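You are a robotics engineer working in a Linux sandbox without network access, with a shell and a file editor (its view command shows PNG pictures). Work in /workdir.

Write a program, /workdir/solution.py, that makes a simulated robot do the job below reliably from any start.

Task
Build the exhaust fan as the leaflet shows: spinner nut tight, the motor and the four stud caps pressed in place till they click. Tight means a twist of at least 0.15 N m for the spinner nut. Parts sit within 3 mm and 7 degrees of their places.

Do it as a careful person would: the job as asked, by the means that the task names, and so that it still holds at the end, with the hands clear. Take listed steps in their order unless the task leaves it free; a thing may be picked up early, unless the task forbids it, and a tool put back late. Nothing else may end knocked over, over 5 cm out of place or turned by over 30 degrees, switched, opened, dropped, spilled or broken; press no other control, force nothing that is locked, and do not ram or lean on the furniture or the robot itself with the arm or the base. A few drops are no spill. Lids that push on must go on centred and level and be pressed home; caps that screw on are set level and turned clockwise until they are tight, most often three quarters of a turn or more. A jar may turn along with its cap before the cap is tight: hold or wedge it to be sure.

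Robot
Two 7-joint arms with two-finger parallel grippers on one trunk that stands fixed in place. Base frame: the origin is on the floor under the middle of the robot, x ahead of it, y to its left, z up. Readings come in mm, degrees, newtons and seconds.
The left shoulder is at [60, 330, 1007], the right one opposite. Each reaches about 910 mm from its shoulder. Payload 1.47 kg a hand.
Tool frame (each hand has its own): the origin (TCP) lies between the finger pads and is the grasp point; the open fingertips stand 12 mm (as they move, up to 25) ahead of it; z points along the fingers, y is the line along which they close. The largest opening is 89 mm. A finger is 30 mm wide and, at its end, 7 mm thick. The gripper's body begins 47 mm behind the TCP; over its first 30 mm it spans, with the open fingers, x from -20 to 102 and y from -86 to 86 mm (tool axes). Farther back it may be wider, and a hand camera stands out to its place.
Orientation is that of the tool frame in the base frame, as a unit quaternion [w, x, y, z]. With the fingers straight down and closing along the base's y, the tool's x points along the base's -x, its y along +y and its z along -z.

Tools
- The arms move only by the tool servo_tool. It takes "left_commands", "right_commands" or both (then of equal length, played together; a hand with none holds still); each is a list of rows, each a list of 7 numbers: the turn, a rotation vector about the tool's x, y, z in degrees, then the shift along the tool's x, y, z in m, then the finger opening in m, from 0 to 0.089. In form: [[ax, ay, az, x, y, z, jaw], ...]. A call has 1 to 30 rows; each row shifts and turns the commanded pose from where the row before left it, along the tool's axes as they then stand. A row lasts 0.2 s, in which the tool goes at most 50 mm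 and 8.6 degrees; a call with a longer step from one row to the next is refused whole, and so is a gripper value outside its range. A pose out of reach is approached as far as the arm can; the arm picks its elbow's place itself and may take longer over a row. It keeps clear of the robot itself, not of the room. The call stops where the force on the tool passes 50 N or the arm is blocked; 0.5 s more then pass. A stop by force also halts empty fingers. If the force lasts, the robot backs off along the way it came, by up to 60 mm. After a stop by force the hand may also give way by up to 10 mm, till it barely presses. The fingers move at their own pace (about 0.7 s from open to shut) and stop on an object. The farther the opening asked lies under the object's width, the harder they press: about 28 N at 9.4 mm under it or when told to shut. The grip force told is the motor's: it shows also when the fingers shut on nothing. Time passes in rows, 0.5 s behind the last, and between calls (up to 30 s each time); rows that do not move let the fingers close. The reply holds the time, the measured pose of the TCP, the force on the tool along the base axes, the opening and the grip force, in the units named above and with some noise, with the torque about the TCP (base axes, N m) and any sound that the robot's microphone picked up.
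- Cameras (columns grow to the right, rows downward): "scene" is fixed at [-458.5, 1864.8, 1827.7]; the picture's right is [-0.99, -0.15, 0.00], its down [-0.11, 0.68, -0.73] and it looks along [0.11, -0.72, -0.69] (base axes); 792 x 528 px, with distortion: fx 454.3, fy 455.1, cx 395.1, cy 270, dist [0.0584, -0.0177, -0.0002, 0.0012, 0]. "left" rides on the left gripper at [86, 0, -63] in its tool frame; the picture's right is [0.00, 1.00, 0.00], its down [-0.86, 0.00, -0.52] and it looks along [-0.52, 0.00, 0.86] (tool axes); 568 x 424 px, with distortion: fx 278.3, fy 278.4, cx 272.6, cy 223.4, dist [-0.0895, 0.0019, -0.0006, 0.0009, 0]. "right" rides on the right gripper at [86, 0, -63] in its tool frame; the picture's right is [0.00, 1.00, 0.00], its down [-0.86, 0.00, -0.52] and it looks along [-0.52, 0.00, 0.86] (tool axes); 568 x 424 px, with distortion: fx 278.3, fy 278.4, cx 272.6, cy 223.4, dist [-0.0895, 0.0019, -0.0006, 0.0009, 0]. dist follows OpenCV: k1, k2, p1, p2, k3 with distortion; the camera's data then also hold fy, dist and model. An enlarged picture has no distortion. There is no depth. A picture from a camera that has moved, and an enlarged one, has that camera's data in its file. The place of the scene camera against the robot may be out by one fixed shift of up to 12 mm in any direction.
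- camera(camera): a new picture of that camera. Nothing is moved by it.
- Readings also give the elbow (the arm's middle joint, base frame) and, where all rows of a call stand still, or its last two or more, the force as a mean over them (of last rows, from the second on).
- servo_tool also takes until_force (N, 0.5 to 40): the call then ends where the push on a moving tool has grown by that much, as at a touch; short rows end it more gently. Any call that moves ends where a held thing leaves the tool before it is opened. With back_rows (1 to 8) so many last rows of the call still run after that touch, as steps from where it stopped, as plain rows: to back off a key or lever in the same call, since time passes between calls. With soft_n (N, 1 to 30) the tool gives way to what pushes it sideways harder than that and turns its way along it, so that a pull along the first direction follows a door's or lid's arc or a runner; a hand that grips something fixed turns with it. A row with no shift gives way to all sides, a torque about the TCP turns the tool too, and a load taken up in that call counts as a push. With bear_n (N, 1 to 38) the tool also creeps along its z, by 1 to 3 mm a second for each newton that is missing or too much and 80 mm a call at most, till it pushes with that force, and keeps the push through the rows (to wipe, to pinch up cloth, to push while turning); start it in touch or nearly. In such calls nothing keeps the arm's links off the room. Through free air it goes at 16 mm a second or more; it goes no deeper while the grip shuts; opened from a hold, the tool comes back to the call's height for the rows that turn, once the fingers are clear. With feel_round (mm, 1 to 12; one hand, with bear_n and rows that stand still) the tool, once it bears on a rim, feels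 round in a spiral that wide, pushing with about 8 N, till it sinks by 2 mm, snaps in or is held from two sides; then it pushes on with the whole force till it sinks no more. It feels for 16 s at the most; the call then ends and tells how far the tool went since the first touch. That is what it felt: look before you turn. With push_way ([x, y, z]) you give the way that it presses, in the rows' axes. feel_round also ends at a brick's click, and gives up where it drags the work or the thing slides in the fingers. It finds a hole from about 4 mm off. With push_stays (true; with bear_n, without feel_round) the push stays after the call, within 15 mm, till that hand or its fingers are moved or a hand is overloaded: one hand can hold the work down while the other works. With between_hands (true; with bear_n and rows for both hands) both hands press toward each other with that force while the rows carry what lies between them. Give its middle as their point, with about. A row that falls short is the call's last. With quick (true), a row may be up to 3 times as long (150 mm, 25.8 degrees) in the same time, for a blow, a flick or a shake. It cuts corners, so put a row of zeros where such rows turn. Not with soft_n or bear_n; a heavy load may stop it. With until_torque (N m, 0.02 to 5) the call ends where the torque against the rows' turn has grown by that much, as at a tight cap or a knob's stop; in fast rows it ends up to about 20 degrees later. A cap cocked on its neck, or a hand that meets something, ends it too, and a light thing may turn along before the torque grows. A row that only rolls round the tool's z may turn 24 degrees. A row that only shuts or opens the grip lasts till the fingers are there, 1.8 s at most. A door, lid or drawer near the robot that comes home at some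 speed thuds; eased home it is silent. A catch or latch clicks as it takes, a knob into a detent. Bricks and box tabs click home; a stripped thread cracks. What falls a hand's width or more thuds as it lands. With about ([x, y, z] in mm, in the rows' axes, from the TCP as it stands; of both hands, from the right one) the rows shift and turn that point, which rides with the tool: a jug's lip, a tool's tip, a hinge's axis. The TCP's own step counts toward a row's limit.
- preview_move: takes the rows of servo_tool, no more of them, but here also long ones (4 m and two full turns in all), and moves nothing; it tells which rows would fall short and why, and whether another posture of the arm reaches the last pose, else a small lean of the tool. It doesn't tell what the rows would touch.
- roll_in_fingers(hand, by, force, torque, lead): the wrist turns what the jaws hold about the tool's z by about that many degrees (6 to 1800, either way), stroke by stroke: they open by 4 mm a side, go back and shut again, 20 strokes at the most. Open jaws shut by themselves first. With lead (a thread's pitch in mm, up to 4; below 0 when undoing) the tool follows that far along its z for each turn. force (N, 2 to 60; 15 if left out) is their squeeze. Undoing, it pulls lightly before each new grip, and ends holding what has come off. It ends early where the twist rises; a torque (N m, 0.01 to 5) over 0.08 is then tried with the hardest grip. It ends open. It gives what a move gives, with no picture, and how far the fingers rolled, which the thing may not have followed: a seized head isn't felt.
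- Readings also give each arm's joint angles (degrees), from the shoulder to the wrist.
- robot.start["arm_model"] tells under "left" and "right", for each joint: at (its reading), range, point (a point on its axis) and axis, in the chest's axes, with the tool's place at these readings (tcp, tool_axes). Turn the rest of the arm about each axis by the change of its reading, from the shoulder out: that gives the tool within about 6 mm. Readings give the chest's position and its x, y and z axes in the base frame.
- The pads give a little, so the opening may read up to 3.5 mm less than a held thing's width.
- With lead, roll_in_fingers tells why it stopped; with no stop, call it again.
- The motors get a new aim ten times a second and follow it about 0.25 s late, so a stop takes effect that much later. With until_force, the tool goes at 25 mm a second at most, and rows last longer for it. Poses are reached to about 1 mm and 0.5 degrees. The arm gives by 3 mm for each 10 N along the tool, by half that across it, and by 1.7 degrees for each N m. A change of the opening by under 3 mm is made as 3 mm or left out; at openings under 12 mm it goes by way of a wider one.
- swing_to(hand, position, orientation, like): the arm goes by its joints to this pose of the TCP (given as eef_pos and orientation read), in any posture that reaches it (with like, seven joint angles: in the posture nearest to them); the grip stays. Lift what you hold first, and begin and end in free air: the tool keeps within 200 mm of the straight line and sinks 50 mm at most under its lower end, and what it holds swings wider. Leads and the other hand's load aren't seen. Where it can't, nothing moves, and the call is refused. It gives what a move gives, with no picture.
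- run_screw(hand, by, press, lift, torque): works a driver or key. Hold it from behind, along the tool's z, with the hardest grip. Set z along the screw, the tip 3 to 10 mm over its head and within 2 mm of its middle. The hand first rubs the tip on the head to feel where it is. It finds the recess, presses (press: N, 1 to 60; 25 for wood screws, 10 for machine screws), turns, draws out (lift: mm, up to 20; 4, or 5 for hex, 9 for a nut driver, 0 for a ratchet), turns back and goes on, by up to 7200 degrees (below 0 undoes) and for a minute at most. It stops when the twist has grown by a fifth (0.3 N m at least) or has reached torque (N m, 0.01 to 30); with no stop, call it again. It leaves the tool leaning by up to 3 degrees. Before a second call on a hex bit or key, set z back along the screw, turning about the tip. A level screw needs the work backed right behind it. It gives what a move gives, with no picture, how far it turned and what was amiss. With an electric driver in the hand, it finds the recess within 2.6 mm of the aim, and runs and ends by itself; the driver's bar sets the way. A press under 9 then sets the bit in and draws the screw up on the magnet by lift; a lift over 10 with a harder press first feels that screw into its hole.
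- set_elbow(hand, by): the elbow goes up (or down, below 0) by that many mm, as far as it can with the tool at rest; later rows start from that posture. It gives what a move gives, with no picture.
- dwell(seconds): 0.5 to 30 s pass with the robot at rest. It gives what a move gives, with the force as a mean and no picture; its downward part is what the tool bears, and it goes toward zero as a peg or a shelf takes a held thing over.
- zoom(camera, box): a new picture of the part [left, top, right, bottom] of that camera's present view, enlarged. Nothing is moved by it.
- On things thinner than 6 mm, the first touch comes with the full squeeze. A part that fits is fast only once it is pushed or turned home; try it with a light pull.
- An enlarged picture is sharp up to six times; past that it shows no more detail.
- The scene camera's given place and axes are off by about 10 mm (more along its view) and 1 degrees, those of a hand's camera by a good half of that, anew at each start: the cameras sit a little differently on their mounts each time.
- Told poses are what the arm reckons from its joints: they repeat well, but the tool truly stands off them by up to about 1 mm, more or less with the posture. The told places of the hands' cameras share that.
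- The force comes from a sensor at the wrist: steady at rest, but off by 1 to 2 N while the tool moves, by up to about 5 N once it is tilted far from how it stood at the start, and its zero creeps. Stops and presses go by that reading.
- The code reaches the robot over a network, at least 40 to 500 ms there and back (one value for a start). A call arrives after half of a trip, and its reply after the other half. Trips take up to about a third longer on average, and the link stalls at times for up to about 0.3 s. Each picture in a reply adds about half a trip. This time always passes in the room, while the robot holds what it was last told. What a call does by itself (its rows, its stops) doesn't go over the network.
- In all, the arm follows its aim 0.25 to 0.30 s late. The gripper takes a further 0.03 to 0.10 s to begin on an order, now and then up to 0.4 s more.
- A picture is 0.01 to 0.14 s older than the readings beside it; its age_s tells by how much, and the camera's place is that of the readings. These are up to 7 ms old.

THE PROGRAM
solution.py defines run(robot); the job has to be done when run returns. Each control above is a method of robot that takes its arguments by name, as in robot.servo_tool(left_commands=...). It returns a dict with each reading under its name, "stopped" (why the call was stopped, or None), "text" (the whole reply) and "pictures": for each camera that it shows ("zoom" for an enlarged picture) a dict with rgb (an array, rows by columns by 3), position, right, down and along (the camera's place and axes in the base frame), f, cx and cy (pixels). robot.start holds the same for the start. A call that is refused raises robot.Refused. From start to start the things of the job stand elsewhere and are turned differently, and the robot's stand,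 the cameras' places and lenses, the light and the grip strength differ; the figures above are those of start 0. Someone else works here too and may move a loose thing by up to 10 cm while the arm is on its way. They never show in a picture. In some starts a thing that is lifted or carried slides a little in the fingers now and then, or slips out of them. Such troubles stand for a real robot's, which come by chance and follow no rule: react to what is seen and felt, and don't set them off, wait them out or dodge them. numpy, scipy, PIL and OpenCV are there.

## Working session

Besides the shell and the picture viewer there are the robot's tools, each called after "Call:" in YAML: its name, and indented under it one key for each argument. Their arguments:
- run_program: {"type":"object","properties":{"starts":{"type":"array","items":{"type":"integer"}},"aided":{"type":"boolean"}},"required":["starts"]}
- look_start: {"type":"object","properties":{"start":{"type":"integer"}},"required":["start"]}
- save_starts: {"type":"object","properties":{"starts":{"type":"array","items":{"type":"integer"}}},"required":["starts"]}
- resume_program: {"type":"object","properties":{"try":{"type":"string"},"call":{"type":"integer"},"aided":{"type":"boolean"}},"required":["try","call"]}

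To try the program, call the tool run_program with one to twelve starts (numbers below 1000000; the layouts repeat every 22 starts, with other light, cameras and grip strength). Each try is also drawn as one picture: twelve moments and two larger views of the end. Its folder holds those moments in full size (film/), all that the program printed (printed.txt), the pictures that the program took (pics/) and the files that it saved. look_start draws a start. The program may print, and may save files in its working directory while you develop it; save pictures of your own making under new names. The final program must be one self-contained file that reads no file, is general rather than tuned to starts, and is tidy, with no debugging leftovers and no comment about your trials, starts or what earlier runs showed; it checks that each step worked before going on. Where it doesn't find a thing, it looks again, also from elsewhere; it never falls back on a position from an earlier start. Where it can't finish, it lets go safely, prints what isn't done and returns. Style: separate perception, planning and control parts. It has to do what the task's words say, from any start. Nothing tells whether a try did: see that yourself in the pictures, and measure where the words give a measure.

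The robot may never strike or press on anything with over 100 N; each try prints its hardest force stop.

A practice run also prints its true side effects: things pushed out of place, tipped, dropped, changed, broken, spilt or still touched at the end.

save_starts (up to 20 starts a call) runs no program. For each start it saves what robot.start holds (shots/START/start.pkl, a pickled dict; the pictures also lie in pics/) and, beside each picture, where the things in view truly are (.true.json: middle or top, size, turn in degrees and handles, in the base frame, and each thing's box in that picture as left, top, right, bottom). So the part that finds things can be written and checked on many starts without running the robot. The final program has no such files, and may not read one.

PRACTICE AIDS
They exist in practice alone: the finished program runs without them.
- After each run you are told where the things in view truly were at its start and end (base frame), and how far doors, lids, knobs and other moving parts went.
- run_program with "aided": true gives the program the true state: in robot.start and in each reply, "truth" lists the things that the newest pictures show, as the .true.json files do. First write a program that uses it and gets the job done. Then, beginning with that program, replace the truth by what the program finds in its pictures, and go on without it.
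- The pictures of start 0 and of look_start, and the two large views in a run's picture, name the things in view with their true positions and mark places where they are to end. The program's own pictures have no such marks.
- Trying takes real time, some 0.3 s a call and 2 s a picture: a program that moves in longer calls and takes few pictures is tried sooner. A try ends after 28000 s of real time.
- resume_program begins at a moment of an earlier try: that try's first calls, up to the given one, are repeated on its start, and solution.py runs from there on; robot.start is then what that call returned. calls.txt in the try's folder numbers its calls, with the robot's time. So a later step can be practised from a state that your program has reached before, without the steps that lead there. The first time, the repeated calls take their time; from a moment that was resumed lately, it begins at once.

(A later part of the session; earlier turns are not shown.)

Call:
run_program:
  starts: [22012,24213,26414,28615,30816,33017,35218,37419,39620,41821,44002,46206]

```text
start 22012: the program ran to its end; ended at 841 s after 534 calls; force stops 0; side effects: none; picture: runs/040_start22012/film.png
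truly, at the start (base frame, mm): exhaust fan frame middle [705.0, 153.0, 762.0], turned -92.0 degrees; blade hub middle [790.0, -152.0, 755.0], turned -89.0 degrees; orange fan vane middle [597.0, -59.0, 753.0], turned -89.0 degrees; orange fan vane middle [599.0, -159.0, 753.0], turned -89.0 degrees; orange fan vane middle [659.0, -58.0, 753.0], turned -89.0 degrees; orange fan vane middle [661.0, -158.0, 753.0], turned -89.0 degrees; orange fan vane middle [721.0, -57.0, 753.0], turned -89.0 degrees; wire guard middle [724.0, 411.0, 776.0], turned -95.0 degrees; square motor middle [789.0, -46.0, 772.0], turned -89.0 degrees; spinner nut middle [722.0, -153.0, 753.0], turned -89.0 degrees; stud cap middle [599.0, 497.0, 751.0], turned -95.0 degrees; stud cap middle [595.0, 447.0, 751.0], turned -95.0 degrees; stud cap middle [591.0, 397.0, 751.0], turned -95.0 degrees; stud cap middle [586.0, 348.0, 751.0], turned -95.0 degrees
truly, at the end (base frame, mm): exhaust fan frame middle [705.0, 155.0, 762.0], turned -92.0 degrees; blade hub middle [705.0, 155.0, 780.0], turned -94.0 degrees; orange fan vane middle [702.0, 112.0, 782.0], turned -94.0 degrees; orange fan vane middle [733.0, 188.0, 782.0], turned 50.0 degrees; orange fan vane middle [745.0, 138.0, 782.0], turned -22.0 degrees; orange fan vane middle [664.0, 144.0, 782.0], turned -166.0 degrees; orange fan vane middle [683.0, 191.0, 782.0], turned 122.0 degrees; wire guard middle [705.0, 155.0, 798.0], turned -92.0 degrees; square motor middle [705.0, 155.0, 772.0], turned -92.0 degrees; spinner nut middle [705.0, 155.0, 800.0], turned -83.0 degrees; stud cap middle [625.0, 81.0, 776.0], turned -74.0 degrees; stud cap middle [631.0, 235.0, 776.0], turned -145.0 degrees; stud cap middle [785.0, 229.0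, 776.0], turned -79.0 degrees; stud cap middle [779.0, 75.0, 776.0], turned -130.0 degrees; guard tray middle [692.0, 414.0, 746.0], turned -95.0 degrees; vane tray middle [696.0, -106.0, 747.0], turned -89.0 degrees
The fan is built.

start 24213: the program ran to its end; ended at 1284 s after 694 calls; force stops 0; side effects: none; picture: runs/040_start24213/film.png
truly, at the start (base frame, mm): exhaust fan frame middle [703.0, 68.0, 762.0], turned -81.0 degrees; blade hub middle [779.0, -259.0, 755.0], turned -95.0 degrees; orange fan vane middle [597.0, -147.0, 753.0], turned -95.0 degrees; orange fan vane middle [588.0, -246.0, 753.0], turned -95.0 degrees; orange fan vane middle [658.0, -152.0, 753.0], turned -95.0 degrees; orange fan vane middle [650.0, -252.0, 753.0], turned -95.0 degrees; orange fan vane middle [720.0, -157.0, 753.0], turned -95.0 degrees; wire guard middle [724.0, 321.0, 776.0], turned -90.0 degrees; square motor middle [789.0, -154.0, 772.0], turned -95.0 degrees; spinner nut middle [712.0, -254.0, 753.0], turned -95.0 degrees; stud cap middle [592.0, 397.0, 751.0], turned -90.0 degrees; stud cap middle [592.0, 347.0, 751.0], turned -90.0 degrees; stud cap middle [592.0, 297.0, 751.0], turned -90.0 degrees; stud cap middle [591.0, 247.0, 751.0], turned -90.0 degrees; guard tray middle [692.0, 322.0, 746.0], turned -90.0 degrees; vane tray middle [692.0, -204.0, 747.0], turned -95.0 degrees
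truly, at the end (base frame, mm): exhaust fan frame middle [689.0, 74.0, 762.0], turned -81.0 degrees; blade hub middle [689.0, 74.0, 780.0], turned -85.0 degrees; orange fan vane middle [693.0, 31.0, 782.0], turned -85.0 degrees; orange fan vane middle [711.0, 111.0, 782.0], turned 59.0 degrees; orange fan vane middle [731.0, 64.0, 782.0], turned -13.0 degrees; orange fan vane middle [650.0, 57.0, 782.0], turned -157.0 degrees; orange fan vane middle [661.0, 106.0, 782.0], turned 131.0 degrees; wire guard middle [690.0, 74.0, 798.0], turned -81.0 degrees; square motor middle [689.0, 74.0, 772.0], turned -81.0 degrees; spinner nut middle [689.0, 74.0, 800.0], turned -88.0 degrees; stud cap middle [601.0, 138.0, 776.0], turned -127.0 degrees; stud cap middle [777.0, 10.0, 776.0], turned -141.0 degrees; stud cap middle [753.0, 162.0, 776.0], turned -66.0 degrees; stud cap middle [625.0, -14.0, 776.0], turned -51.0 degrees; guard tray middle [692.0, 322.0, 746.0], turned -90.0 degrees; vane tray middle [692.0, -204.0, 747.0], turned -95.0 degrees
Looking again: the vane is not seen in its place.
The fan is built.

start 26414: the program ran to its end; ended at 1054 s after 575 calls; force stops 0; side effects: none; picture: runs/040_start26414/film.png
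truly, at the start (base frame, mm): exhaust fan frame middle [740.0, 126.0, 762.0], turned -95.0 degrees; blade hub middle [801.0, -198.0, 755.0], turned -90.0 degrees; orange fan vane middle [608.0, -103.0, 753.0], turned -90.0 degrees; orange fan vane middle [609.0, -203.0, 753.0], turned -90.0 degrees; orange fan vane middle [670.0, -102.0, 753.0], turned -90.0 degrees; orange fan vane middle [671.0, -202.0, 753.0], turned -90.0 degrees; orange fan vane middle [732.0, -102.0, 753.0], turned -90.0 degrees; wire guard middle [725.0, 386.0, 776.0], turned -88.0 degrees; square motor middle [800.0, -92.0, 772.0], turned -90.0 degrees; spinner nut middle [733.0, -199.0, 753.0], turned -90.0 degrees; stud cap middle [591.0, 457.0, 751.0], turned -88.0 degrees; stud cap middle [593.0, 407.0, 751.0], turned -88.0 degrees; stud cap middle [594.0, 357.0, 751.0], turned -88.0 degrees; stud cap middle [596.0, 307.0, 751.0], turned -88.0 degrees; vane tray middle [708.0, -151.0, 747.0], turned -90.0 degrees; guard tray middle [693.0, 385.0, 746.0], turned -88.0 degrees
truly, at the end (base frame, mm): exhaust fan frame middle [713.0, 136.0, 762.0], turned -94.0 degrees; blade hub middle [713.0, 136.0, 780.0], turned -98.0 degrees; orange fan vane middle [707.0, 94.0, 782.0], turned -98.0 degrees; orange fan vane middle [743.0, 167.0, 782.0], turned 46.0 degrees; orange fan vane middle [752.0, 117.0, 782.0], turned -26.0 degrees; orange fan vane middle [671.0, 129.0, 782.0], turned -170.0 degrees; orange fan vane middle [693.0, 174.0, 782.0], turned 118.0 degrees; wire guard middle [713.0, 136.0, 798.0], turned -94.0 degrees; square motor middle [713.0, 136.0, 772.0], turned -94.0 degrees; spinner nut middle [713.0, 136.0, 800.0], turned -86.0 degrees; stud cap middle [630.0,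 65.0, 776.0], turned -84.0 degrees; stud cap middle [642.0, 218.0, 776.0], turned -130.0 degrees; stud cap middle [784.0, 53.0, 776.0], turned -144.0 degrees; stud cap middle [795.0, 207.0, 776.0], turned -59.0 degrees; guard tray middle [693.0, 385.0, 746.0], turned -88.0 degrees; vane tray middle [708.0, -151.0, 747.0], turned -90.0 degrees
The fan is built.

start 28615: the program ran to its end; ended at 1016 s after 649 calls; force stops 0; side effects: none; picture: runs/040_start28615/film.png
truly, at the start (base frame, mm): exhaust fan frame middle [735.0, 73.0, 762.0], turned -83.0 degrees; blade hub middle [791.0, -261.0, 755.0], turned -97.0 degrees; orange fan vane middle [613.0, -141.0, 753.0], turned -97.0 degrees; orange fan vane middle [601.0, -240.0, 753.0], turned -97.0 degrees; orange fan vane middle [675.0, -149.0, 753.0], turned -97.0 degrees; orange fan vane middle [662.0, -248.0, 753.0], turned -97.0 degrees; orange fan vane middle [736.0, -157.0, 753.0], turned -97.0 degrees; wire guard middle [734.0, 328.0, 776.0], turned -94.0 degrees; square motor middle [804.0, -156.0, 772.0], turned -97.0 degrees; spinner nut middle [724.0, -252.0, 753.0], turned -97.0 degrees; stud cap middle [607.0, 412.0, 751.0], turned -94.0 degrees; stud cap middle [604.0, 362.0, 751.0], turned -94.0 degrees; stud cap middle [600.0, 312.0, 751.0], turned -94.0 degrees; stud cap middle [597.0, 262.0, 751.0], turned -94.0 degrees; vane tray middle [706.0, -202.0, 747.0], turned -97.0 degrees
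truly, at the end (base frame, mm): exhaust fan frame middle [698.0, 86.0, 762.0], turned -83.0 degrees; blade hub middle [698.0, 86.0, 780.0], turned -82.0 degrees; orange fan vane middle [704.0, 44.0, 782.0], turned -82.0 degrees; orange fan vane middle [718.0, 124.0, 782.0], turned 62.0 degrees; orange fan vane middle [740.0, 79.0, 782.0], turned -10.0 degrees; orange fan vane middle [668.0, 118.0, 782.0], turned 134.0 degrees; orange fan vane middle [660.0, 68.0, 782.0], turned -154.0 degrees; wire guard middle [698.0, 86.0, 798.0], turned -83.0 degrees; square motor middle [698.0, 86.0, 772.0], turned -83.0 degrees; spinner nut middle [698.0, 86.0, 800.0], turned -79.0 degrees; stud cap middle [631.0, 1.0, 776.0], turned -66.0 degrees; stud cap middle [612.0, 153.0, 776.0], turned -129.0 degrees; stud cap middle [784.0, 19.0, 776.0], turned -134.0 degrees; stud cap middle [765.0, 172.0, 776.0], turned -38.0 degrees; guard tray middle [702.0, 330.0, 746.0], turned -94.0 degrees; vane tray middle [706.0, -202.0, 747.0], turned -97.0 degrees
Looking again: the motor is not seen where it should be.
The fan is built.

start 30816: the program ran to its end; ended at 1224 s after 717 calls; force stops 0; side effects: none; picture: runs/040_start30816/film.png
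truly, at the start (base frame, mm): exhaust fan frame middle [724.0, 23.0, 762.0], turned -81.0 degrees; blade hub middle [780.0, -304.0, 755.0], turned -96.0 degrees; orange fan vane middle [599.0, -189.0, 753.0], turned -96.0 degrees; orange fan vane middle [589.0, -289.0, 753.0], turned -96.0 degrees; orange fan vane middle [660.0, -195.0, 753.0], turned -96.0 degrees; orange fan vane middle [650.0, -295.0, 753.0], turned -96.0 degrees; orange fan vane middle [722.0, -202.0, 753.0], turned -96.0 degrees; wire guard middle [722.0, 275.0, 776.0], turned -90.0 degrees; square motor middle [790.0, -199.0, 772.0], turned -96.0 degrees; spinner nut middle [712.0, -298.0, 753.0], turned -96.0 degrees; stud cap middle [590.0, 350.0, 751.0], turned -90.0 degrees; stud cap middle [590.0, 300.0, 751.0], turned -90.0 degrees; stud cap middle [590.0, 250.0, 751.0], turned -90.0 degrees; stud cap middle [590.0, 200.0, 751.0], turned -90.0 degrees; guard tray middle [690.0, 275.0, 746.0], turned -90.0 degrees; vane tray middle [693.0, -247.0, 747.0], turned -96.0 degrees
truly, at the end (base frame, mm): exhaust fan frame middle [679.0, 30.0, 762.0], turned -82.0 degrees; blade hub middle [679.0, 30.0, 780.0], turned -84.0 degrees; orange fan vane middle [683.0, -13.0, 782.0], turned -84.0 degrees; orange fan vane middle [701.0, 67.0, 782.0], turned 60.0 degrees; orange fan vane middle [721.0, 21.0, 782.0], turned -12.0 degrees; orange fan vane middle [640.0, 13.0, 782.0], turned -156.0 degrees; orange fan vane middle [651.0, 62.0, 782.0], turned 132.0 degrees; wire guard middle [679.0, 30.0, 798.0], turned -82.0 degrees; square motor middle [679.0, 30.0, 772.0], turned -82.0 degrees; spinner nut middle [679.0, 30.0, 800.0], turned -72.0 degrees; stud cap middle [766.0, -35.0, 776.0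], turned -127.0 degrees; stud cap middle [744.0, 118.0, 776.0], turned -51.0 degrees; stud cap middle [592.0, 95.0, 776.0], turned -102.0 degrees; stud cap middle [614.0, -57.0, 776.0], turned -39.0 degrees; guard tray middle [690.0, 275.0, 746.0], turned -90.0 degrees; vane tray middle [693.0, -247.0, 747.0], turned -96.0 degrees
Looking again: the hub is not seen where it should be.
The fan is built.

start 33017: the program ran to its end; ended at 928 s after 580 calls; force stops 0; side effects: none; picture: runs/040_start33017/film.png
truly, at the start (base frame, mm): exhaust fan frame middle [699.0, 30.0, 762.0], turned -86.0 degrees; blade hub middle [782.0, -290.0, 755.0], turned -90.0 degrees; orange fan vane middle [590.0, -195.0, 753.0], turned -90.0 degrees; orange fan vane middle [590.0, -295.0, 753.0], turned -90.0 degrees; orange fan vane middle [652.0, -194.0, 753.0], turned -90.0 degrees; orange fan vane middle [652.0, -294.0, 753.0], turned -90.0 degrees; orange fan vane middle [714.0, -194.0, 753.0], turned -90.0 degrees; wire guard middle [740.0, 280.0, 776.0], turned -95.0 degrees; square motor middle [782.0, -184.0, 772.0], turned -90.0 degrees; spinner nut middle [714.0, -291.0, 753.0], turned -90.0 degrees; stud cap middle [615.0, 366.0, 751.0], turned -95.0 degrees; stud cap middle [611.0, 316.0, 751.0], turned -95.0 degrees; stud cap middle [607.0, 266.0, 751.0], turned -95.0 degrees; stud cap middle [603.0, 216.0, 751.0], turned -95.0 degrees; guard tray middle [708.0, 283.0, 746.0], turned -95.0 degrees; vane tray middle [690.0, -243.0, 747.0], turned -90.0 degrees
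truly, at the end (base frame, mm): exhaust fan frame middle [675.0, 41.0, 762.0], turned -86.0 degrees; blade hub middle [676.0, 41.0, 780.0], turned -86.0 degrees; orange fan vane middle [678.0, -2.0, 782.0], turned -86.0 degrees; orange fan vane middle [698.0, 78.0, 782.0], turned 58.0 degrees; orange fan vane middle [717.0, 31.0, 782.0], turned -14.0 degrees; orange fan vane middle [636.0, 25.0, 782.0], turned -158.0 degrees; orange fan vane middle [648.0, 74.0, 782.0], turned 130.0 degrees; wire guard middle [675.0, 42.0, 798.0], turned -86.0 degrees; square motor middle [675.0, 41.0, 772.0], turned -85.0 degrees; spinner nut middle [675.0, 41.0, 800.0], turned -66.0 degrees; stud cap middle [604.0, -41.0, 776.0], turned -67.0 degrees; stud cap middle [746.0, 124.0, 776.0], turned -62.0 degrees; stud cap middle [758.0, -30.0, 776.0], turned -135.0 degrees; stud cap middle [593.0, 112.0, 776.0], turned -102.0 degrees; guard tray middle [708.0, 283.0, 746.0], turned -95.0 degrees; vane tray middle [690.0, -243.0, 747.0], turned -90.0 degrees
The fan is built.

start 35218: the program ran to its end; ended at 956 s after 596 calls; force stops 0; side effects: none; picture: runs/040_start35218/film.png
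truly, at the start (base frame, mm): exhaust fan frame middle [721.0, 50.0, 762.0], turned -86.0 degrees; blade hub middle [795.0, -240.0, 755.0], turned -85.0 degrees; orange fan vane middle [596.0, -160.0, 753.0], turned -85.0 degrees; orange fan vane middle [604.0, -260.0, 753.0], turned -85.0 degrees; orange fan vane middle [658.0, -155.0, 753.0], turned -85.0 degrees; orange fan vane middle [666.0, -255.0, 753.0], turned -85.0 degrees; orange fan vane middle [719.0, -150.0, 753.0], turned -85.0 degrees; wire guard middle [740.0, 329.0, 776.0], turned -98.0 degrees; square motor middle [786.0, -135.0, 772.0], turned -85.0 degrees; spinner nut middle [727.0, -246.0, 753.0], turned -85.0 degrees; stud cap middle [620.0, 423.0, 751.0], turned -98.0 degrees; stud cap middle [613.0, 373.0, 751.0], turned -98.0 degrees; stud cap middle [606.0, 324.0, 751.0], turned -98.0 degrees; stud cap middle [599.0, 274.0, 751.0], turned -98.0 degrees; vane tray middle [699.0, -200.0, 747.0], turned -85.0 degrees
truly, at the end (base frame, mm): exhaust fan frame middle [687.0, 67.0, 762.0], turned -86.0 degrees; blade hub middle [687.0, 66.0, 780.0], turned -87.0 degrees; orange fan vane middle [689.0, 24.0, 782.0], turned -87.0 degrees; orange fan vane middle [711.0, 103.0, 782.0], turned 57.0 degrees; orange fan vane middle [729.0, 55.0, 782.0], turned -15.0 degrees; orange fan vane middle [647.0, 51.0, 782.0], turned -159.0 degrees; orange fan vane middle [660.0, 100.0, 782.0], turned 129.0 degrees; wire guard middle [687.0, 66.0, 798.0], turned -87.0 degrees; square motor middle [687.0, 67.0, 772.0], turned -86.0 degrees; spinner nut middle [687.0, 67.0, 800.0], turned -69.0 degrees; stud cap middle [616.0, -15.0, 776.0], turned -73.0 degrees; stud cap middle [605.0, 138.0, 776.0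], turned -120.0 degrees; stud cap middle [759.0, 149.0, 776.0], turned -61.0 degrees; stud cap middle [769.0, -5.0, 776.0], turned -134.0 degrees; guard tray middle [709.0, 334.0, 746.0], turned -98.0 degrees; vane tray middle [698.0, -201.0, 747.0], turned -85.0 degrees
The fan is built.

start 37419: the program ran to its end; ended at 960 s after 599 calls; force stops 0; side effects: none; picture: runs/040_start37419/film.png
truly, at the start (base frame, mm): exhaust fan frame middle [703.0, 103.0, 762.0], turned -90.0 degrees; blade hub middle [782.0, -193.0, 755.0], turned -90.0 degrees; orange fan vane middle [590.0, -96.0, 753.0], turned -90.0 degrees; orange fan vane middle [590.0, -196.0, 753.0], turned -90.0 degrees; orange fan vane middle [652.0, -96.0, 753.0], turned -90.0 degrees; orange fan vane middle [652.0, -196.0, 753.0], turned -90.0 degrees; orange fan vane middle [714.0, -96.0, 753.0], turned -90.0 degrees; wire guard middle [736.0, 355.0, 776.0], turned -86.0 degrees; square motor middle [782.0, -87.0, 772.0], turned -90.0 degrees; spinner nut middle [714.0, -193.0, 753.0], turned -90.0 degrees; stud cap middle [599.0, 421.0, 751.0], turned -86.0 degrees; stud cap middle [602.0, 371.0, 751.0], turned -86.0 degrees; stud cap middle [605.0, 322.0, 751.0], turned -86.0 degrees; stud cap middle [608.0, 272.0, 751.0], turned -86.0 degrees; guard tray middle [704.0, 353.0, 746.0], turned -86.0 degrees
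truly, at the end (base frame, mm): exhaust fan frame middle [703.0, 104.0, 762.0], turned -90.0 degrees; blade hub middle [703.0, 105.0, 780.0], turned -92.0 degrees; orange fan vane middle [702.0, 62.0, 782.0], turned -92.0 degrees; orange fan vane middle [730.0, 139.0, 782.0], turned 52.0 degrees; orange fan vane middle [744.0, 90.0, 782.0], turned -20.0 degrees; orange fan vane middle [662.0, 92.0, 782.0], turned -163.0 degrees; orange fan vane middle [679.0, 140.0, 782.0], turned 125.0 degrees; wire guard middle [704.0, 105.0, 798.0], turned -90.0 degrees; square motor middle [703.0, 104.0, 772.0], turned -90.0 degrees; spinner nut middle [703.0, 104.0, 800.0], turned -79.0 degrees; stud cap middle [626.0, 181.0, 776.0], turned -121.0 degrees; stud cap middle [781.0, 28.0, 776.0], turned -141.0 degrees; stud cap middle [780.0, 182.0, 776.0], turned -55.0 degrees; stud cap middle [627.0, 27.0, 776.0], turned -51.0 degrees; guard tray middle [704.0, 353.0, 746.0], turned -86.0 degrees; vane tray middle [689.0, -146.0, 747.0], turned -90.0 degrees
The fan is built.

start 39620: the program ran to its end; ended at 1628 s after 1232 calls; force stops 0; side effects: none; picture: runs/040_start39620/film.png
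truly, at the start (base frame, mm): exhaust fan frame middle [696.0, 70.0, 762.0], turned -88.0 degrees; blade hub middle [788.0, -255.0, 755.0], turned -94.0 degrees; orange fan vane middle [604.0, -144.0, 753.0], turned -94.0 degrees; orange fan vane middle [597.0, -244.0, 753.0], turned -94.0 degrees; orange fan vane middle [666.0, -149.0, 753.0], turned -94.0 degrees; orange fan vane middle [659.0, -248.0, 753.0], turned -94.0 degrees; orange fan vane middle [728.0, -153.0, 753.0], turned -94.0 degrees; wire guard middle [740.0, 326.0, 776.0], turned -93.0 degrees; square motor middle [796.0, -149.0, 772.0], turned -94.0 degrees; spinner nut middle [721.0, -250.0, 753.0], turned -94.0 degrees; stud cap middle [612.0, 407.0, 751.0], turned -93.0 degrees; stud cap middle [610.0, 357.0, 751.0], turned -93.0 degrees; stud cap middle [607.0, 307.0, 751.0], turned -93.0 degrees; stud cap middle [605.0, 258.0, 751.0], turned -93.0 degrees; vane tray middle [700.0, -200.0, 747.0], turned -94.0 degrees; guard tray middle [709.0, 328.0, 746.0], turned -93.0 degrees
truly, at the end (base frame, mm): exhaust fan frame middle [695.0, 71.0, 762.0], turned -88.0 degrees; blade hub middle [695.0, 70.0, 780.0], turned -88.0 degrees; orange fan vane middle [696.0, 27.0, 782.0], turned -88.0 degrees; orange fan vane middle [720.0, 106.0, 782.0], turned 56.0 degrees; orange fan vane middle [737.0, 58.0, 782.0], turned -16.0 degrees; orange fan vane middle [655.0, 56.0, 782.0], turned -160.0 degrees; orange fan vane middle [669.0, 104.0, 782.0], turned 128.0 degrees; wire guard middle [696.0, 71.0, 798.0], turned -88.0 degrees; square motor middle [695.0, 71.0, 772.0], turned -88.0 degrees; spinner nut middle [695.0, 71.0, 800.0], turned -99.0 degrees; stud cap middle [616.0, 408.0,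 751.0], turned -101.0 degrees; stud cap middle [616.0, 145.0, 777.0], turned -137.0 degrees; stud cap middle [775.0, -4.0, 776.0], turned -139.0 degrees; stud cap middle [770.0, 150.0, 776.0], turned -45.0 degrees; guard tray middle [709.0, 328.0, 746.0], turned -93.0 degrees; vane tray middle [700.0, -200.0, 747.0], turned -94.0 degrees
Looking again: the stud cap is not seen in its place.
Looking again: the stud cap does not go in.
Looking again: the stud cap does not go in.
Looking again: the stud cap does not go in.
Looking again: the stud cap does not go in.
Looking again: the stud cap does not go in.
Looking again: the stud cap does not go in.
Not done: stud cap 3, stud cap 4.

start 41821: the program ran to its end; ended at 1255 s after 697 calls; force stops 0; side effects: none; picture: runs/040_start41821/film.png
truly, at the start (base frame, mm): exhaust fan frame middle [706.0, 82.0, 762.0], turned -93.0 degrees; blade hub middle [782.0, -243.0, 755.0], turned -90.0 degrees; orange fan vane middle [590.0, -146.0, 753.0], turned -90.0 degrees; orange fan vane middle [590.0, -246.0, 753.0], turned -90.0 degrees; orange fan vane middle [652.0, -146.0, 753.0], turned -90.0 degrees; orange fan vane middle [652.0, -246.0, 753.0], turned -90.0 degrees; orange fan vane middle [714.0, -146.0, 753.0], turned -90.0 degrees; wire guard middle [734.0, 335.0, 776.0], turned -85.0 degrees; square motor middle [782.0, -137.0, 772.0], turned -90.0 degrees; spinner nut middle [714.0, -243.0, 753.0], turned -90.0 degrees; stud cap middle [596.0, 399.0, 751.0], turned -85.0 degrees; stud cap middle [600.0, 349.0, 751.0], turned -85.0 degrees; stud cap middle [605.0, 299.0, 751.0], turned -85.0 degrees; stud cap middle [609.0, 249.0, 751.0], turned -85.0 degrees; guard tray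 middle [702.0, 333.0, 746.0], turned -85.0 degrees; vane tray middle [690.0, -195.0, 747.0], turned -90.0 degrees
truly, at the end (base frame, mm): exhaust fan frame middle [694.0, 87.0, 762.0], turned -94.0 degrees; blade hub middle [694.0, 87.0, 780.0], turned -96.0 degrees; orange fan vane middle [689.0, 44.0, 782.0], turned -96.0 degrees; orange fan vane middle [723.0, 118.0, 782.0], turned 48.0 degrees; orange fan vane middle [733.0, 69.0, 782.0], turned -24.0 degrees; orange fan vane middle [652.0, 78.0, 782.0], turned -168.0 degrees; orange fan vane middle [673.0, 124.0, 782.0], turned 120.0 degrees; wire guard middle [694.0, 86.0, 798.0], turned -94.0 degrees; square motor middle [694.0, 87.0, 772.0], turned -94.0 degrees; spinner nut middle [694.0, 87.0, 800.0], turned -63.0 degrees; stud cap middle [765.0, 4.0, 776.0], turned -135.0 degrees; stud cap middle [776.0, 158.0, 776.0], turned -61.0 degrees; stud cap middle [623.0, 169.0, 776.0], turned -105.0 degrees; stud cap middle [611.0, 15.0, 776.0], turned -50.0 degrees; guard tray middle [702.0, 333.0, 746.0], turned -85.0 degrees; vane tray middle [689.0, -195.0, 747.0], turned -90.0 degrees
Looking again: the right hand did not get there: stopped in row 6 (right hand): the held thing left the tool; the commanded pose is now the measured one.
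Looking again: the left hand did not get there: stopped in row 6 (left hand): the held thing left the tool; the commanded pose is now the measured one.
The fan is built.

start 44002: the program ran to its end; ended at 953 s after 610 calls; force stops 0; side effects: none; picture: runs/040_start44002/film.png
truly, at the start (base frame, mm): exhaust fan frame middle [740.0, 67.0, 762.0], turned -82.0 degrees; blade hub middle [777.0, -252.0, 755.0], turned -93.0 degrees; orange fan vane middle [591.0, -145.0, 753.0], turned -93.0 degrees; orange fan vane middle [585.0, -245.0, 753.0], turned -93.0 degrees; orange fan vane middle [653.0, -148.0, 753.0], turned -93.0 degrees; orange fan vane middle [647.0, -248.0, 753.0], turned -93.0 degrees; orange fan vane middle [715.0, -152.0, 753.0], turned -93.0 degrees; wire guard middle [736.0, 326.0, 776.0], turned -88.0 degrees; square motor middle [783.0, -146.0, 772.0], turned -93.0 degrees; spinner nut middle [709.0, -248.0, 753.0], turned -93.0 degrees; stud cap middle [602.0, 397.0, 751.0], turned -88.0 degrees; stud cap middle [603.0, 347.0, 751.0], turned -88.0 degrees; stud cap middle [605.0, 297.0, 751.0], turned -88.0 degrees; stud cap middle [606.0, 247.0, 751.0], turned -88.0 degrees; vane tray middle [688.0, -199.0, 747.0], turned -93.0 degrees; guard tray middle [704.0, 325.0, 746.0], turned -88.0 degrees
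truly, at the end (base frame, mm): exhaust fan frame middle [702.0, 83.0, 762.0], turned -82.0 degrees; blade hub middle [702.0, 83.0, 780.0], turned -83.0 degrees; orange fan vane middle [708.0, 40.0, 782.0], turned -83.0 degrees; orange fan vane middle [723.0, 121.0, 782.0], turned 61.0 degrees; orange fan vane middle [745.0, 75.0, 782.0], turned -10.0 degrees; orange fan vane middle [663.0, 65.0, 782.0], turned -154.0 degrees; orange fan vane middle [673.0, 114.0, 782.0], turned 134.0 degrees; wire guard middle [701.0, 83.0, 798.0], turned -82.0 degrees; square motor middle [702.0, 83.0, 772.0], turned -81.0 degrees; spinner nut middle [702.0, 83.0, 800.0], turned -80.0 degrees; stud cap middle [767.0, 170.0, 776.0], turned -46.0 degrees; stud cap middle [789.0, 18.0, 776.0], turned -124.0 degrees; stud cap middle [615.0, 148.0, 776.0], turned -113.0 degrees; stud cap middle [637.0, -4.0, 776.0], turned -35.0 degrees; guard tray middle [704.0, 325.0, 746.0], turned -88.0 degrees; vane tray middle [688.0, -199.0, 747.0], turned -93.0 degrees
The fan is built.

start 46206: the program ran to its end; ended at 1026 s after 558 calls; force stops 0; side effects: none; picture: runs/040_start46206/film.png
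truly, at the start (base frame, mm): exhaust fan frame middle [745.0, 182.0, 762.0], turned -94.0 degrees; blade hub middle [791.0, -157.0, 755.0], turned -94.0 degrees; orange fan vane middle [607.0, -47.0, 753.0], turned -94.0 degrees; orange fan vane middle [600.0, -147.0, 753.0], turned -94.0 degrees; orange fan vane middle [669.0, -52.0, 753.0], turned -94.0 degrees; orange fan vane middle [662.0, -151.0, 753.0], turned -94.0 degrees; orange fan vane middle [731.0, -56.0, 753.0], turned -94.0 degrees; wire guard middle [729.0, 428.0, 776.0], turned -92.0 degrees; square motor middle [799.0, -52.0, 772.0], turned -94.0 degrees; spinner nut middle [724.0, -152.0, 753.0], turned -94.0 degrees; stud cap middle [600.0, 507.0, 751.0], turned -92.0 degrees; stud cap middle [598.0, 457.0, 751.0], turned -92.0 degrees; stud cap middle [597.0, 407.0, 751.0], turned -92.0 degrees; stud cap middle [595.0, 357.0, 751.0], turned -92.0 degrees; vane tray middle [703.0, -103.0, 747.0], turned -94.0 degrees
truly, at the end (base frame, mm): exhaust fan frame middle [722.0, 187.0, 762.0], turned -95.0 degrees; blade hub middle [723.0, 187.0, 780.0], turned -97.0 degrees; orange fan vane middle [718.0, 144.0, 782.0], turned -97.0 degrees; orange fan vane middle [762.0, 168.0, 782.0], turned -25.0 degrees; orange fan vane middle [752.0, 218.0, 782.0], turned 47.0 degrees; orange fan vane middle [702.0, 224.0, 782.0], turned 119.0 degrees; orange fan vane middle [681.0, 178.0, 782.0], turned -169.0 degrees; wire guard middle [723.0, 186.0, 798.0], turned -95.0 degrees; square motor middle [722.0, 187.0, 772.0], turned -95.0 degrees; spinner nut middle [722.0, 187.0, 800.0], turned -64.0 degrees; stud cap middle [639.0, 116.0, 776.0], turned -81.0 degrees; stud cap middle [652.0, 270.0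, 776.0], turned -140.0 degrees; stud cap middle [806.0, 257.0, 776.0], turned -66.0 degrees; stud cap middle [793.0, 103.0, 776.0], turned -151.0 degrees; guard tray middle [697.0, 429.0, 746.0], turned -92.0 degrees; vane tray middle [703.0, -103.0, 747.0], turned -94.0 degrees
The fan is built.
```

```bash
cd /workdir; ls; ls runs | tail -15; ls runs/040_start39620; cat runs/040_start39620/printed.txt | head -50; cat dev/raw.py; wc -l src/*
```

```text
dev
pics
runs
shots
solution.py
src
start0
summ.py
039_start7706
039_start8807
039_start9908
040_start22012
040_start24213
040_start26414
040_start28615
040_start30816
040_start33017
040_start35218
040_start37419
040_start39620
040_start41821
040_start44002
040_start46206
calls.txt
film
film.png
pics
printed.txt
solution.py
Looking again: the stud cap is not seen in its place.
Looking again: the stud cap does not go in.
Looking again: the stud cap does not go in.
Looking again: the stud cap does not go in.
Looking again: the stud cap does not go in.
Looking again: the stud cap does not go in.
Looking again: the stud cap does not go in.
Not done: stud cap 3, stud cap 4.
"""dev: offline access to a run of the plain program (pictures only)"""
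import os,sys; sys.path.insert(0,'/workdir/dev')
from lib import *
np.set_printoptions(suppress=True,linewidth=200,precision=2)
def pic(run,n):
    d=json.load(open(f'/workdir/runs/{run}/pics/{n:03d}_zoom.json')); d['rgb']=np.array(Image.open(f'/workdir/runs/{run}/pics/{n:03d}_zoom.png').convert('RGB')); return d
def mount(run,a,b,wide):
    m=Mount(); ok=calibrate([View(pic(run,a),m,30),View(pic(run,b),m,80)]); measure_wood(View(pic(run,wide),m,88.7),740); return m
   26 src/00_head.py
   74 src/10_geometry.py
   31 src/15_robot.py
  105 src/20_shapes.py
  170 src/25_parts.py
  334 src/30_fit.py
  240 src/35_scene.py
  166 src/40_survey.py
  334 src/50_plan.py
  179 src/60_control.py
  432 src/70_job.py
 2091 total
```

```bash
cd /workdir; cat src/70_job.py
```

```text
# ======================================================================================
# Control: moving about, looking around and handling parts
# ======================================================================================

# The hands and the spots of the table (x, y) that they look down on, in the order of a search.
STATIONS = [("left", 670, 360), ("right", 670, -180), ("left", 670, 100), ("right", 670, -40), ("left", 670, 230),
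            ("left", 580, 150), ("right", 580, -130), ("left", 580, 420), ("right", 670, -400), ("left", 670, 580)]


@dataclass
class Load:
    """A part in a hand; `hold` is the tool's pose in the part's frame, `origin` where the part was taken."""

    hand: Hand
    part: Part
    width: float
    hold: np.ndarray
    origin: np.ndarray

    @property
    def pose(self):
        return self.hand.pose @ inverse(self.hold)

    @property
    def held(self):
        return max(self.width - 4, 0.6) < self.hand.gap < self.width + 3

    def check(self):
        if not self.held:
            raise Setback(f"the {self.part.kind.name} is not in the fingers")


class Handler:
    def __init__(self, robot):
        self.left, self.right = Hand(robot, "left"), Hand(robot, "right")
        self.hands = {"left": self.left, "right": self.right}
        self.scene = Scene()
        self.load = None

    def prepare(self, hand):
        """Takes a hand to its rest and calibrates its camera on its fingers."""
        hand.swing_to_rest()
        for tilt in (20, 5, 35):
            hand.move(pose(hand.rest[:3, 3], axes=attitude(0, tilt)))
            views = []
            for opening in (30, 80):
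                hand.grip(opening)
                hand.play([hand.row()])
                tips = list(product((-16, 16), (-opening / 2 - 10, opening / 2 + 10), (-5, tip_reach(opening))))
                views.append(hand.look(carry(hand.pose, tips), 15))
            if calibrate(views):
                return

    def withdraw(self, hand):
        if flat_distance(hand.position, hand.rest[:3, 3]) > 20 or hand.position[2] < self.scene.table + 130:
            hand.lift(max(0.0, self.scene.table + 140 - hand.position[2]), step=25)
            hand.move(hand.rest)
            if np.abs(hand.reading("joint angles")[[0, 2]]).max() > 15:
                hand.swing_to_rest()

    def travel(self, hand, target, opening=None):
        """Takes the empty hand to a pose, over everything on the table, once the other hand is out of the way."""
        self.withdraw(self.right if hand is self.left else self.left)
        height = travel_level(hand.position, target[:3, 3], 50, 70, self.scene.obstacles())
        if hand.position[2] < height - 1:
            hand.lift(height - hand.position[2], step=25)
        hand.go(shifted(target, UP * max(0.0, height - target[2, 3])), opening=opening)
        if target[2, 3] < height - 1:
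            hand.go(target, step=20)

    def overlook(self, side, x, y):
        """Takes a camera straight above the table; gives its whole view, which goes into the chart."""
        hand, scene = self.hands[side], self.scene
        self.travel(hand, viewpoint([x, y, scene.table], 310, 0, CAMERA_PITCH), opening=FULL_OPENING)
        view = hand.look()
        if hand.mount.wood_warmth is None:
            measure_wood(view, scene.table)
        scene.chart.add(view, scene.table)
        return view

    def find_frame(self):
        scene = self.scene
        for side, x, y in STATIONS[2:5]:
            hand, rough = self.hands[side], search_frame(self.overlook(side, x, y), scene.table)
            if scene.frame is None:
                scene.parts.append(Part(FRAME, level(facing(FRAME, rough.pose))))
            frame = scene.frame
            frame.local = level(facing(FRAME, rough.pose, yaw_of(frame.pose)))
            body = sight_frame(hand, frame, scene.others(frame))
            if body.support > GOOD_FIT:
                frame.local, scene.table = level(body.pose), body.pose[2, 3]
                if scene.fitted(VANE):
                    follow_vanes(hand.look(carry(frame.pose, circle(RING_RADIUS, 40))), scene)
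                return
        raise Setback("the frame is not seen")

    def survey(self):
        """Finds the frame and every loose part anew, from more places as long as some are missing."""
        scene, riddles, answers = self.scene, [], []
        scene.forget_loose()
        self.find_frame()
        for number, (side, x, y) in enumerate(STATIONS):
            hand, middle = self.hands[side], [x + 10, y, scene.table]
            self.overlook(side, x, y)
            for opening in (FULL_OPENING, 0):
                hand.grip(opening)
                view = hand.look(carry(pose(middle), oblong(180, 220, 0)))
                scene.chart.add(view, scene.table)
                riddles += self.name_patches(hand, view)
            if number > 0:
                answers += solve_riddles(riddles, scene)
                riddles.clear()
                adopt(answers, scene, SURE_TUMBLED)
                if not scene.missing():
                    return
        adopt(answers, scene, LIKELY)

    def name_patches(self, hand, view):
        """Looks closely at each patch of a view that may be a missing part; gives the looks at no standing part."""
        scene, riddles = self.scene, []
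        for colour in (ORANGE, GREY):
            for area, point in unexplained(view, colour, scene, 280):
                kinds = [kind for kind in scene.missing() if kind.colour is colour and may_be(kind, area)]
                if kinds and not scene.knows(point, kinds):
                    close = hand.look([point], 125 if GUARD in kinds else 35 + np.sqrt(area) / 2)
                    merit, part = identify(close, close.project(point), kinds, scene, fit_upright)
                    if merit > SURE_STANDING:
                        scene.parts.append(part)
                    else:
                        riddles.append(Riddle(close, point, kinds, merit))
        return riddles

    def pick(self, part, transfer):
        """Grips a loose part."""
        hand, others, obstacles = self.hands[transfer.side], self.scene.others(part), self.scene.obstacles(part)
        opening = max(70, transfer.opening)
        outlooks = [hovering(part, transfer, height) for height in range(50, 131, 20)]
        outlook = next((tool for tool in outlooks if clearance(tool, 0, opening, obstacles) > 4), outlooks[-1])
        least = CLEAR_FIT if part.kind is GUARD else GOOD_FIT   # its wires lend edges to any outline
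        self.travel(hand, outlook, opening)
        self.scene.note(part, sight_loose(hand, part, others, 12), least)
        hand.go(hovering(part, transfer, 6), 20, transfer.opening)
        self.scene.note(part, sight_closely(hand, part, others), least)
        grasp = settled(part.pose) @ transfer.hold
        if not hand.move(grasp, step=5, guard=8) and np.linalg.norm(hand.position - grasp[:3, 3]) > 2.5:
            self.scene.misses.append(grasp)
            raise Setback(f"the fingers don't get down beside the {part.kind.name}")
        hand.grip(0)
        width = hand.gap if transfer.righting else transfer.width
        self.load = Load(hand, part, width, inverse(part.pose) @ hand.pose, part.pose)
        if not self.load.held:
            self.scene.misses.append(grasp)
        self.load.check()

    def take_across(self, place):
        """Carries the held part to a pose, just clear of what stands on the way."""
        load = self.load
        hand, target = load.hand, place @ load.hold
        corners = carry(place, load.part.shape.corners) - target[:3, 3]
        hanging = hand.position[2] - carry(load.pose, load.part.shape.corners)[:, 2].min() + 8
        radius = max(np.hypot(*corners[:, :2].T).max(), hand.gap / 2 + 25)
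        height = travel_level(hand.position, target[:3, 3], hanging, radius, self.scene.obstacles(load.part))
        height = max(height, target[2, 3])
        if hand.position[2] < height - 1:
            hand.go(shifted(hand.pose, UP * (height - hand.position[2])), step=10, keep_roll=True)
            load.check()
        hand.go(shifted(target, UP * (height - target[2, 3])), step=25)
        load.check()
        if target[2, 3] < height - 1:
            hand.go(target, step=10)
            load.check()

    def measure_hold(self):
        load = self.load
        self.scene.note(load.part, sight_held(load.hand, load.part, load.hold), FAIR_FIT)
        load.hold = inverse(load.part.pose) @ load.hand.pose

    def put_down(self, place):
        load = self.load
        self.take_across(shifted(place, UP * 20))
        with suppress(Setback):
            self.measure_hold()
        load.hand.move(shifted(place @ load.hold, -UP), step=4, guard=10)
        load.part.local = level(load.pose) @ load.part.kind.rest[0]
        self.let_go()

    def set_upright(self, place):
        """Lets the held part go just over the table, in a pose from which it falls upright."""
        load = self.load
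        self.take_across(shifted(place, UP * 100))
        load.hand.go(shifted(place @ load.hold, UP * 15), step=15)
        load.hand.move(place @ load.hold, step=4, guard=6)
        load.part.local = load.pose
        self.let_go()

    def let_go(self):
        hand, part = self.load.hand, self.load.part
        self.load = None
        hand.ease()
        hand.grip(hand.gap + FINGER_PLAY)
        hand.lift(max(20.0, part.corners[:, 2].max() + 35 - hand.position[2]), step=15)

    def free_hands(self):
        """Puts back what is held and takes both hands up, away from the table."""
        if self.load and self.load.held:
            with suppress(Setback):
                self.put_down(self.load.origin)
        if self.load and self.load.held:
            self.load.hand.move(shifted(self.load.hand.pose, -UP * 150), step=5, keep_roll=True, guard=6)
            self.let_go()
        self.load = None
        for hand in self.hands.values():
            hand.ease()
            if hand.opening == 0 and hand.gap > 2:
                hand.grip(hand.gap + FINGER_PLAY)
            self.withdraw(hand)


# ======================================================================================
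# Control: building the fan
# ======================================================================================

PLACE_TOLERANCE, LEAN_TOLERANCE = 3.0, 10.0
HUB_PLAY = 2.5
NUT_TORQUE, NUT_PITCH = 0.22, 1.0
PRESSES = [(25, 0), (40, 0), (48, 1.5), (48, -1.5)]     # force, and how far ahead of the part's middle
NUDGES = [np.zeros(3)] * 2 + [0.8 * direction(angle) for angle in (180, 0, 120, 300, 240, 60)]
MOST_EFFORTS = 3
MOST_SETBACKS = 7           # at any one step


class Builder(Handler):
    def draw_near(self):
        """Draws the frame by its ring to where the left hand can work on it upright."""
        hand, scene = self.left, self.scene
        for _ in range(2):
            plan = plan_drag(scene)
            if plan is None or scene.fitted(VANE):
                return
            tool, shift = plan
            self.travel(hand, shifted(tool, UP * 20), opening=20)
            if not hand.move(tool, step=5, guard=8):
                raise Setback("the fingers don't get down over the frame's ring")
            if hand.grip(0) < 1.5:
                raise Setback("the frame's ring is not in the fingers")
            start = hand.position
            hand.move(shifted(hand.pose, shift), step=5, keep_roll=True, guard=20)
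            for part in [part for part in scene.parts if part.host is None and scene.in_ring(part)]:
                part.local = shifted(part.local, (hand.position - start) * [1, 1, 0])
            hand.ease()
            hand.grip(20)
            hand.lift(30)
            self.travel(hand, shifted(inspection_pose(scene.frame.position), UP * 60), opening=FULL_OPENING)
            scene.note(scene.frame, sight_frame(hand, scene.frame, scene.others(scene.frame)))

    def fetch(self, socket):
        """Gets a part for a socket into the left hand; gives the pose that it is to take."""
        for _ in range(4):
            part, transfer = choose_part(self.scene, socket)
            self.pick(part, transfer)
            if transfer.righting:
                self.set_upright(transfer.goal)
                raise Setback(f"the {part.kind.name} lay awkwardly and was set down anew")
            if transfer.side == "left":
                return transfer.goal
            self.put_down(transfer.goal)
        raise Setback(f"the {socket.kind.name} stays out of the left hand's reach")

    def insert(self, socket, goal):
        """Lowers the held part into its socket, measuring anew whenever it catches on the entry."""
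        load, scene = self.load, self.scene
        hand, part, host = load.hand, load.part, scene.first(socket.host)
        local = level(inverse(host.pose) @ goal)
        for nudge in NUDGES:
            above = shifted(host.pose @ local, UP * (socket.entry + 22))
            self.take_across(shifted(above, peek_offset(part.kind, above @ load.hold)))
            self.measure_hold()
            body = fit_host(hand.look(socket_surroundings(host, socket), 6), host, scene)
            scene.note(host, body)
            mouth = level(body.pose @ shifted(local, UP * socket.entry)) @ entry_attitude(part.kind, load.hold)
            home = shifted(mouth @ load.hold, attitude(heading_of(hand.pose)) @ nudge - UP * socket.entry)
            for height, step in ((socket.entry + 14, 10), (socket.entry + 7, 4)):
                hand.go(shifted(home, UP * height), step)
            clicks = hand.clicks
            for aim in (socket.entry + 2.5, socket.release, socket.release - 1.2):
                arrived = hand.move(shifted(home, UP * aim), step=2.5, guard=6)
                height = hand.position[2] - home[2, 3]
                if not arrived or height < socket.caught:
                    break
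            load.check()
            if height < socket.caught:
                part.host, part.socket, part.local = host, socket, local
                part.fast = hand.clicks > clicks
                self.let_go()
                return part
            hand.lift(socket.entry + 22 - height)
        raise Setback(f"the {part.kind.name} does not go in")

    def inspect(self, part):
        """Looks at a fitted part and what it sits on; gives how high it is over its place, or None if it is off it."""
        hand, scene = self.left, self.scene
        self.travel(hand, inspection_pose(part.position), opening=FULL_OPENING)
        view = hand.look(np.vstack([carry(part.pose, oblong(45, 45, 0)), part.corners]), 6)
        for base in [scene.frame, *([part.host] if part.kind is VANE else [])]:
            seen = fit_host(view, base, scene)
            scene.note(base, seen)
        body = fit_seated(view, part, scene.others(part))
        off = departure(body.pose, seen.pose @ inverse(base.pose) @ part.pose)
        if part.fast:
            return off[2] if body.support > GOOD_FIT else 0.0
        if body.support < GOOD_FIT:
            part.come_loose(part.pose)
            raise Setback(f"the {part.kind.name} is not seen in its place")
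        if np.hypot(*off[:2]) > PLACE_TOLERANCE or lean_of(body.pose) > LEAN_TOLERANCE or off[2] > part.socket.caught:
            part.come_loose(body.pose)
            return None
        return off[2]

    def press_home(self, part, presses, rise):
        """Presses a part with the fingertips, harder each time; tells whether it clicked."""
        hand, tool = self.left, shifted(plan_thumb(self.scene, part), UP * rise)
        self.travel(hand, shifted(tool, UP * 14), opening=part.socket.thumb.width)
        clicks = hand.clicks
        for force, ahead in presses:
            hand.move(shifted(tool, UP * 3 + ahead * direction(heading_of(tool))), step=5, guard=5)
            hand.press(force)
            hand.ease()
            hand.lift(6)
            if hand.clicks > clicks:
                break
        hand.lift(34)
        return hand.clicks > clicks

    def turn_hub_back(self):
        """Turns the hub, with the fingertips on a vane, back to the way it faced when it was put on."""
        hand, scene, hub = self.left, self.scene, self.scene.first(HUB)
        for _ in range(2):
            turn = -wrap(yaw_of(hub.local), HUB.symmetry)
            if abs(turn) < HUB_PLAY:
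                return
            vane = min(scene.fitted(VANE), key=lambda part: flat_distance(part.position, SHOULDERS["left"]))
            tool = plan_thumb(scene, vane)
            self.travel(hand, shifted(tool, UP * 14), opening=0)
            hand.move(shifted(tool, -UP * 3), step=2.5, guard=3)
            hand.move(hub.pose @ pose(-UP, turn) @ inverse(hub.pose) @ hand.pose, step=1, keep_roll=True, guard=10)
            hand.lift(35)
            if self.inspect(vane) is None:
                raise Setback("a vane has come off its tab")

    def tighten(self, nut, rise):
        """Screws the nut down; tells whether it is tight."""
        hand, grip = self.left, NUT.grips[0]
        upright = pose(nut.position + UP * rise, bearing(nut.position - SHOULDERS["left"]))
        tool = upright @ grasp_pose(grip, 0, 0)
        self.travel(hand, shifted(tool, UP * 25), opening=grip.width + FINGER_PLAY)
        if not hand.move(tool, step=5, guard=8):
            raise Setback("the fingers don't get down beside the spinner nut")
        if abs(hand.grip(0) - grip.width) > 4:
            raise Setback("the spinner nut is not in the fingers")
        tight = hand.screw_down(NUT_TORQUE, NUT_PITCH)
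        hand.grip(grip.width + FINGER_PLAY + 6)
        hand.lift(35)
        return tight

    def complete(self, socket):
        """Fills a socket and works on its part till it is seen to be home and, if need be, is fast."""
        for _ in range(2 * MOST_EFFORTS + 2):
            part = self.scene.occupant(socket)
            if part is None:
                self.draw_near()
                if socket.kind is NUT:
                    self.turn_hub_back()
                part = self.insert(socket, self.fetch(socket))
            if part.checked:
                return
            rise = self.inspect(part)
            if rise is None:
                continue
            if socket.fastening == "screw" and rise > 2:
                part.fast = False
            if (part.fast if socket.fastening else rise < 1.5) or part.efforts >= MOST_EFFORTS:
                part.checked = True
                part.faulty = not part.fast if socket.fastening else rise > PLACE_TOLERANCE
                return
            part.efforts += 1
            if socket.fastening == "screw":
                part.fast = self.tighten(part, rise)
            elif socket.fastening == "click":
                part.fast = self.press_home(part, PRESSES, rise)
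            else:
                self.press_home(part, [(5 + 5 * part.efforts, 0)], rise)
        raise Setback(f"the {socket.name} does not stay in its place")

    def recover(self):
        """Frees the hands; parts that nothing holds in place yet are to be looked at again."""
        self.free_hands()
        nut = self.scene.occupant(next(socket for socket in SOCKETS if socket.kind is NUT))
        for part in self.scene.parts:
            if part.kind is VANE and nut is None:
                part.checked = False

    def build(self):
        for hand in self.hands.values():
            self.prepare(hand)
        setbacks = Counter()
        while max(setbacks.values(), default=0) < MOST_SETBACKS:
            try:
                self.survey()
                for socket in SOCKETS:
                    self.complete(socket)
                return
            except Setback as setback:
                print(f"Looking again: {setback}.")
                setbacks[len(self.unfinished())] += 1
                self.recover()

    def unfinished(self):
        parts = {socket.name: self.scene.occupant(socket) for socket in SOCKETS}
        return [name for name, part in parts.items() if part is None or not part.checked or part.faulty]


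def run(robot):
    builder = Builder(robot)
    try:
        builder.build()
    except robot.Refused as refusal:
        print(f"The robot refused a move: {refusal}")
    builder.free_hands()
    unfinished = builder.unfinished()
    print(f"Not done: {', '.join(unfinished)}." if unfinished else "The fan is built.")
```

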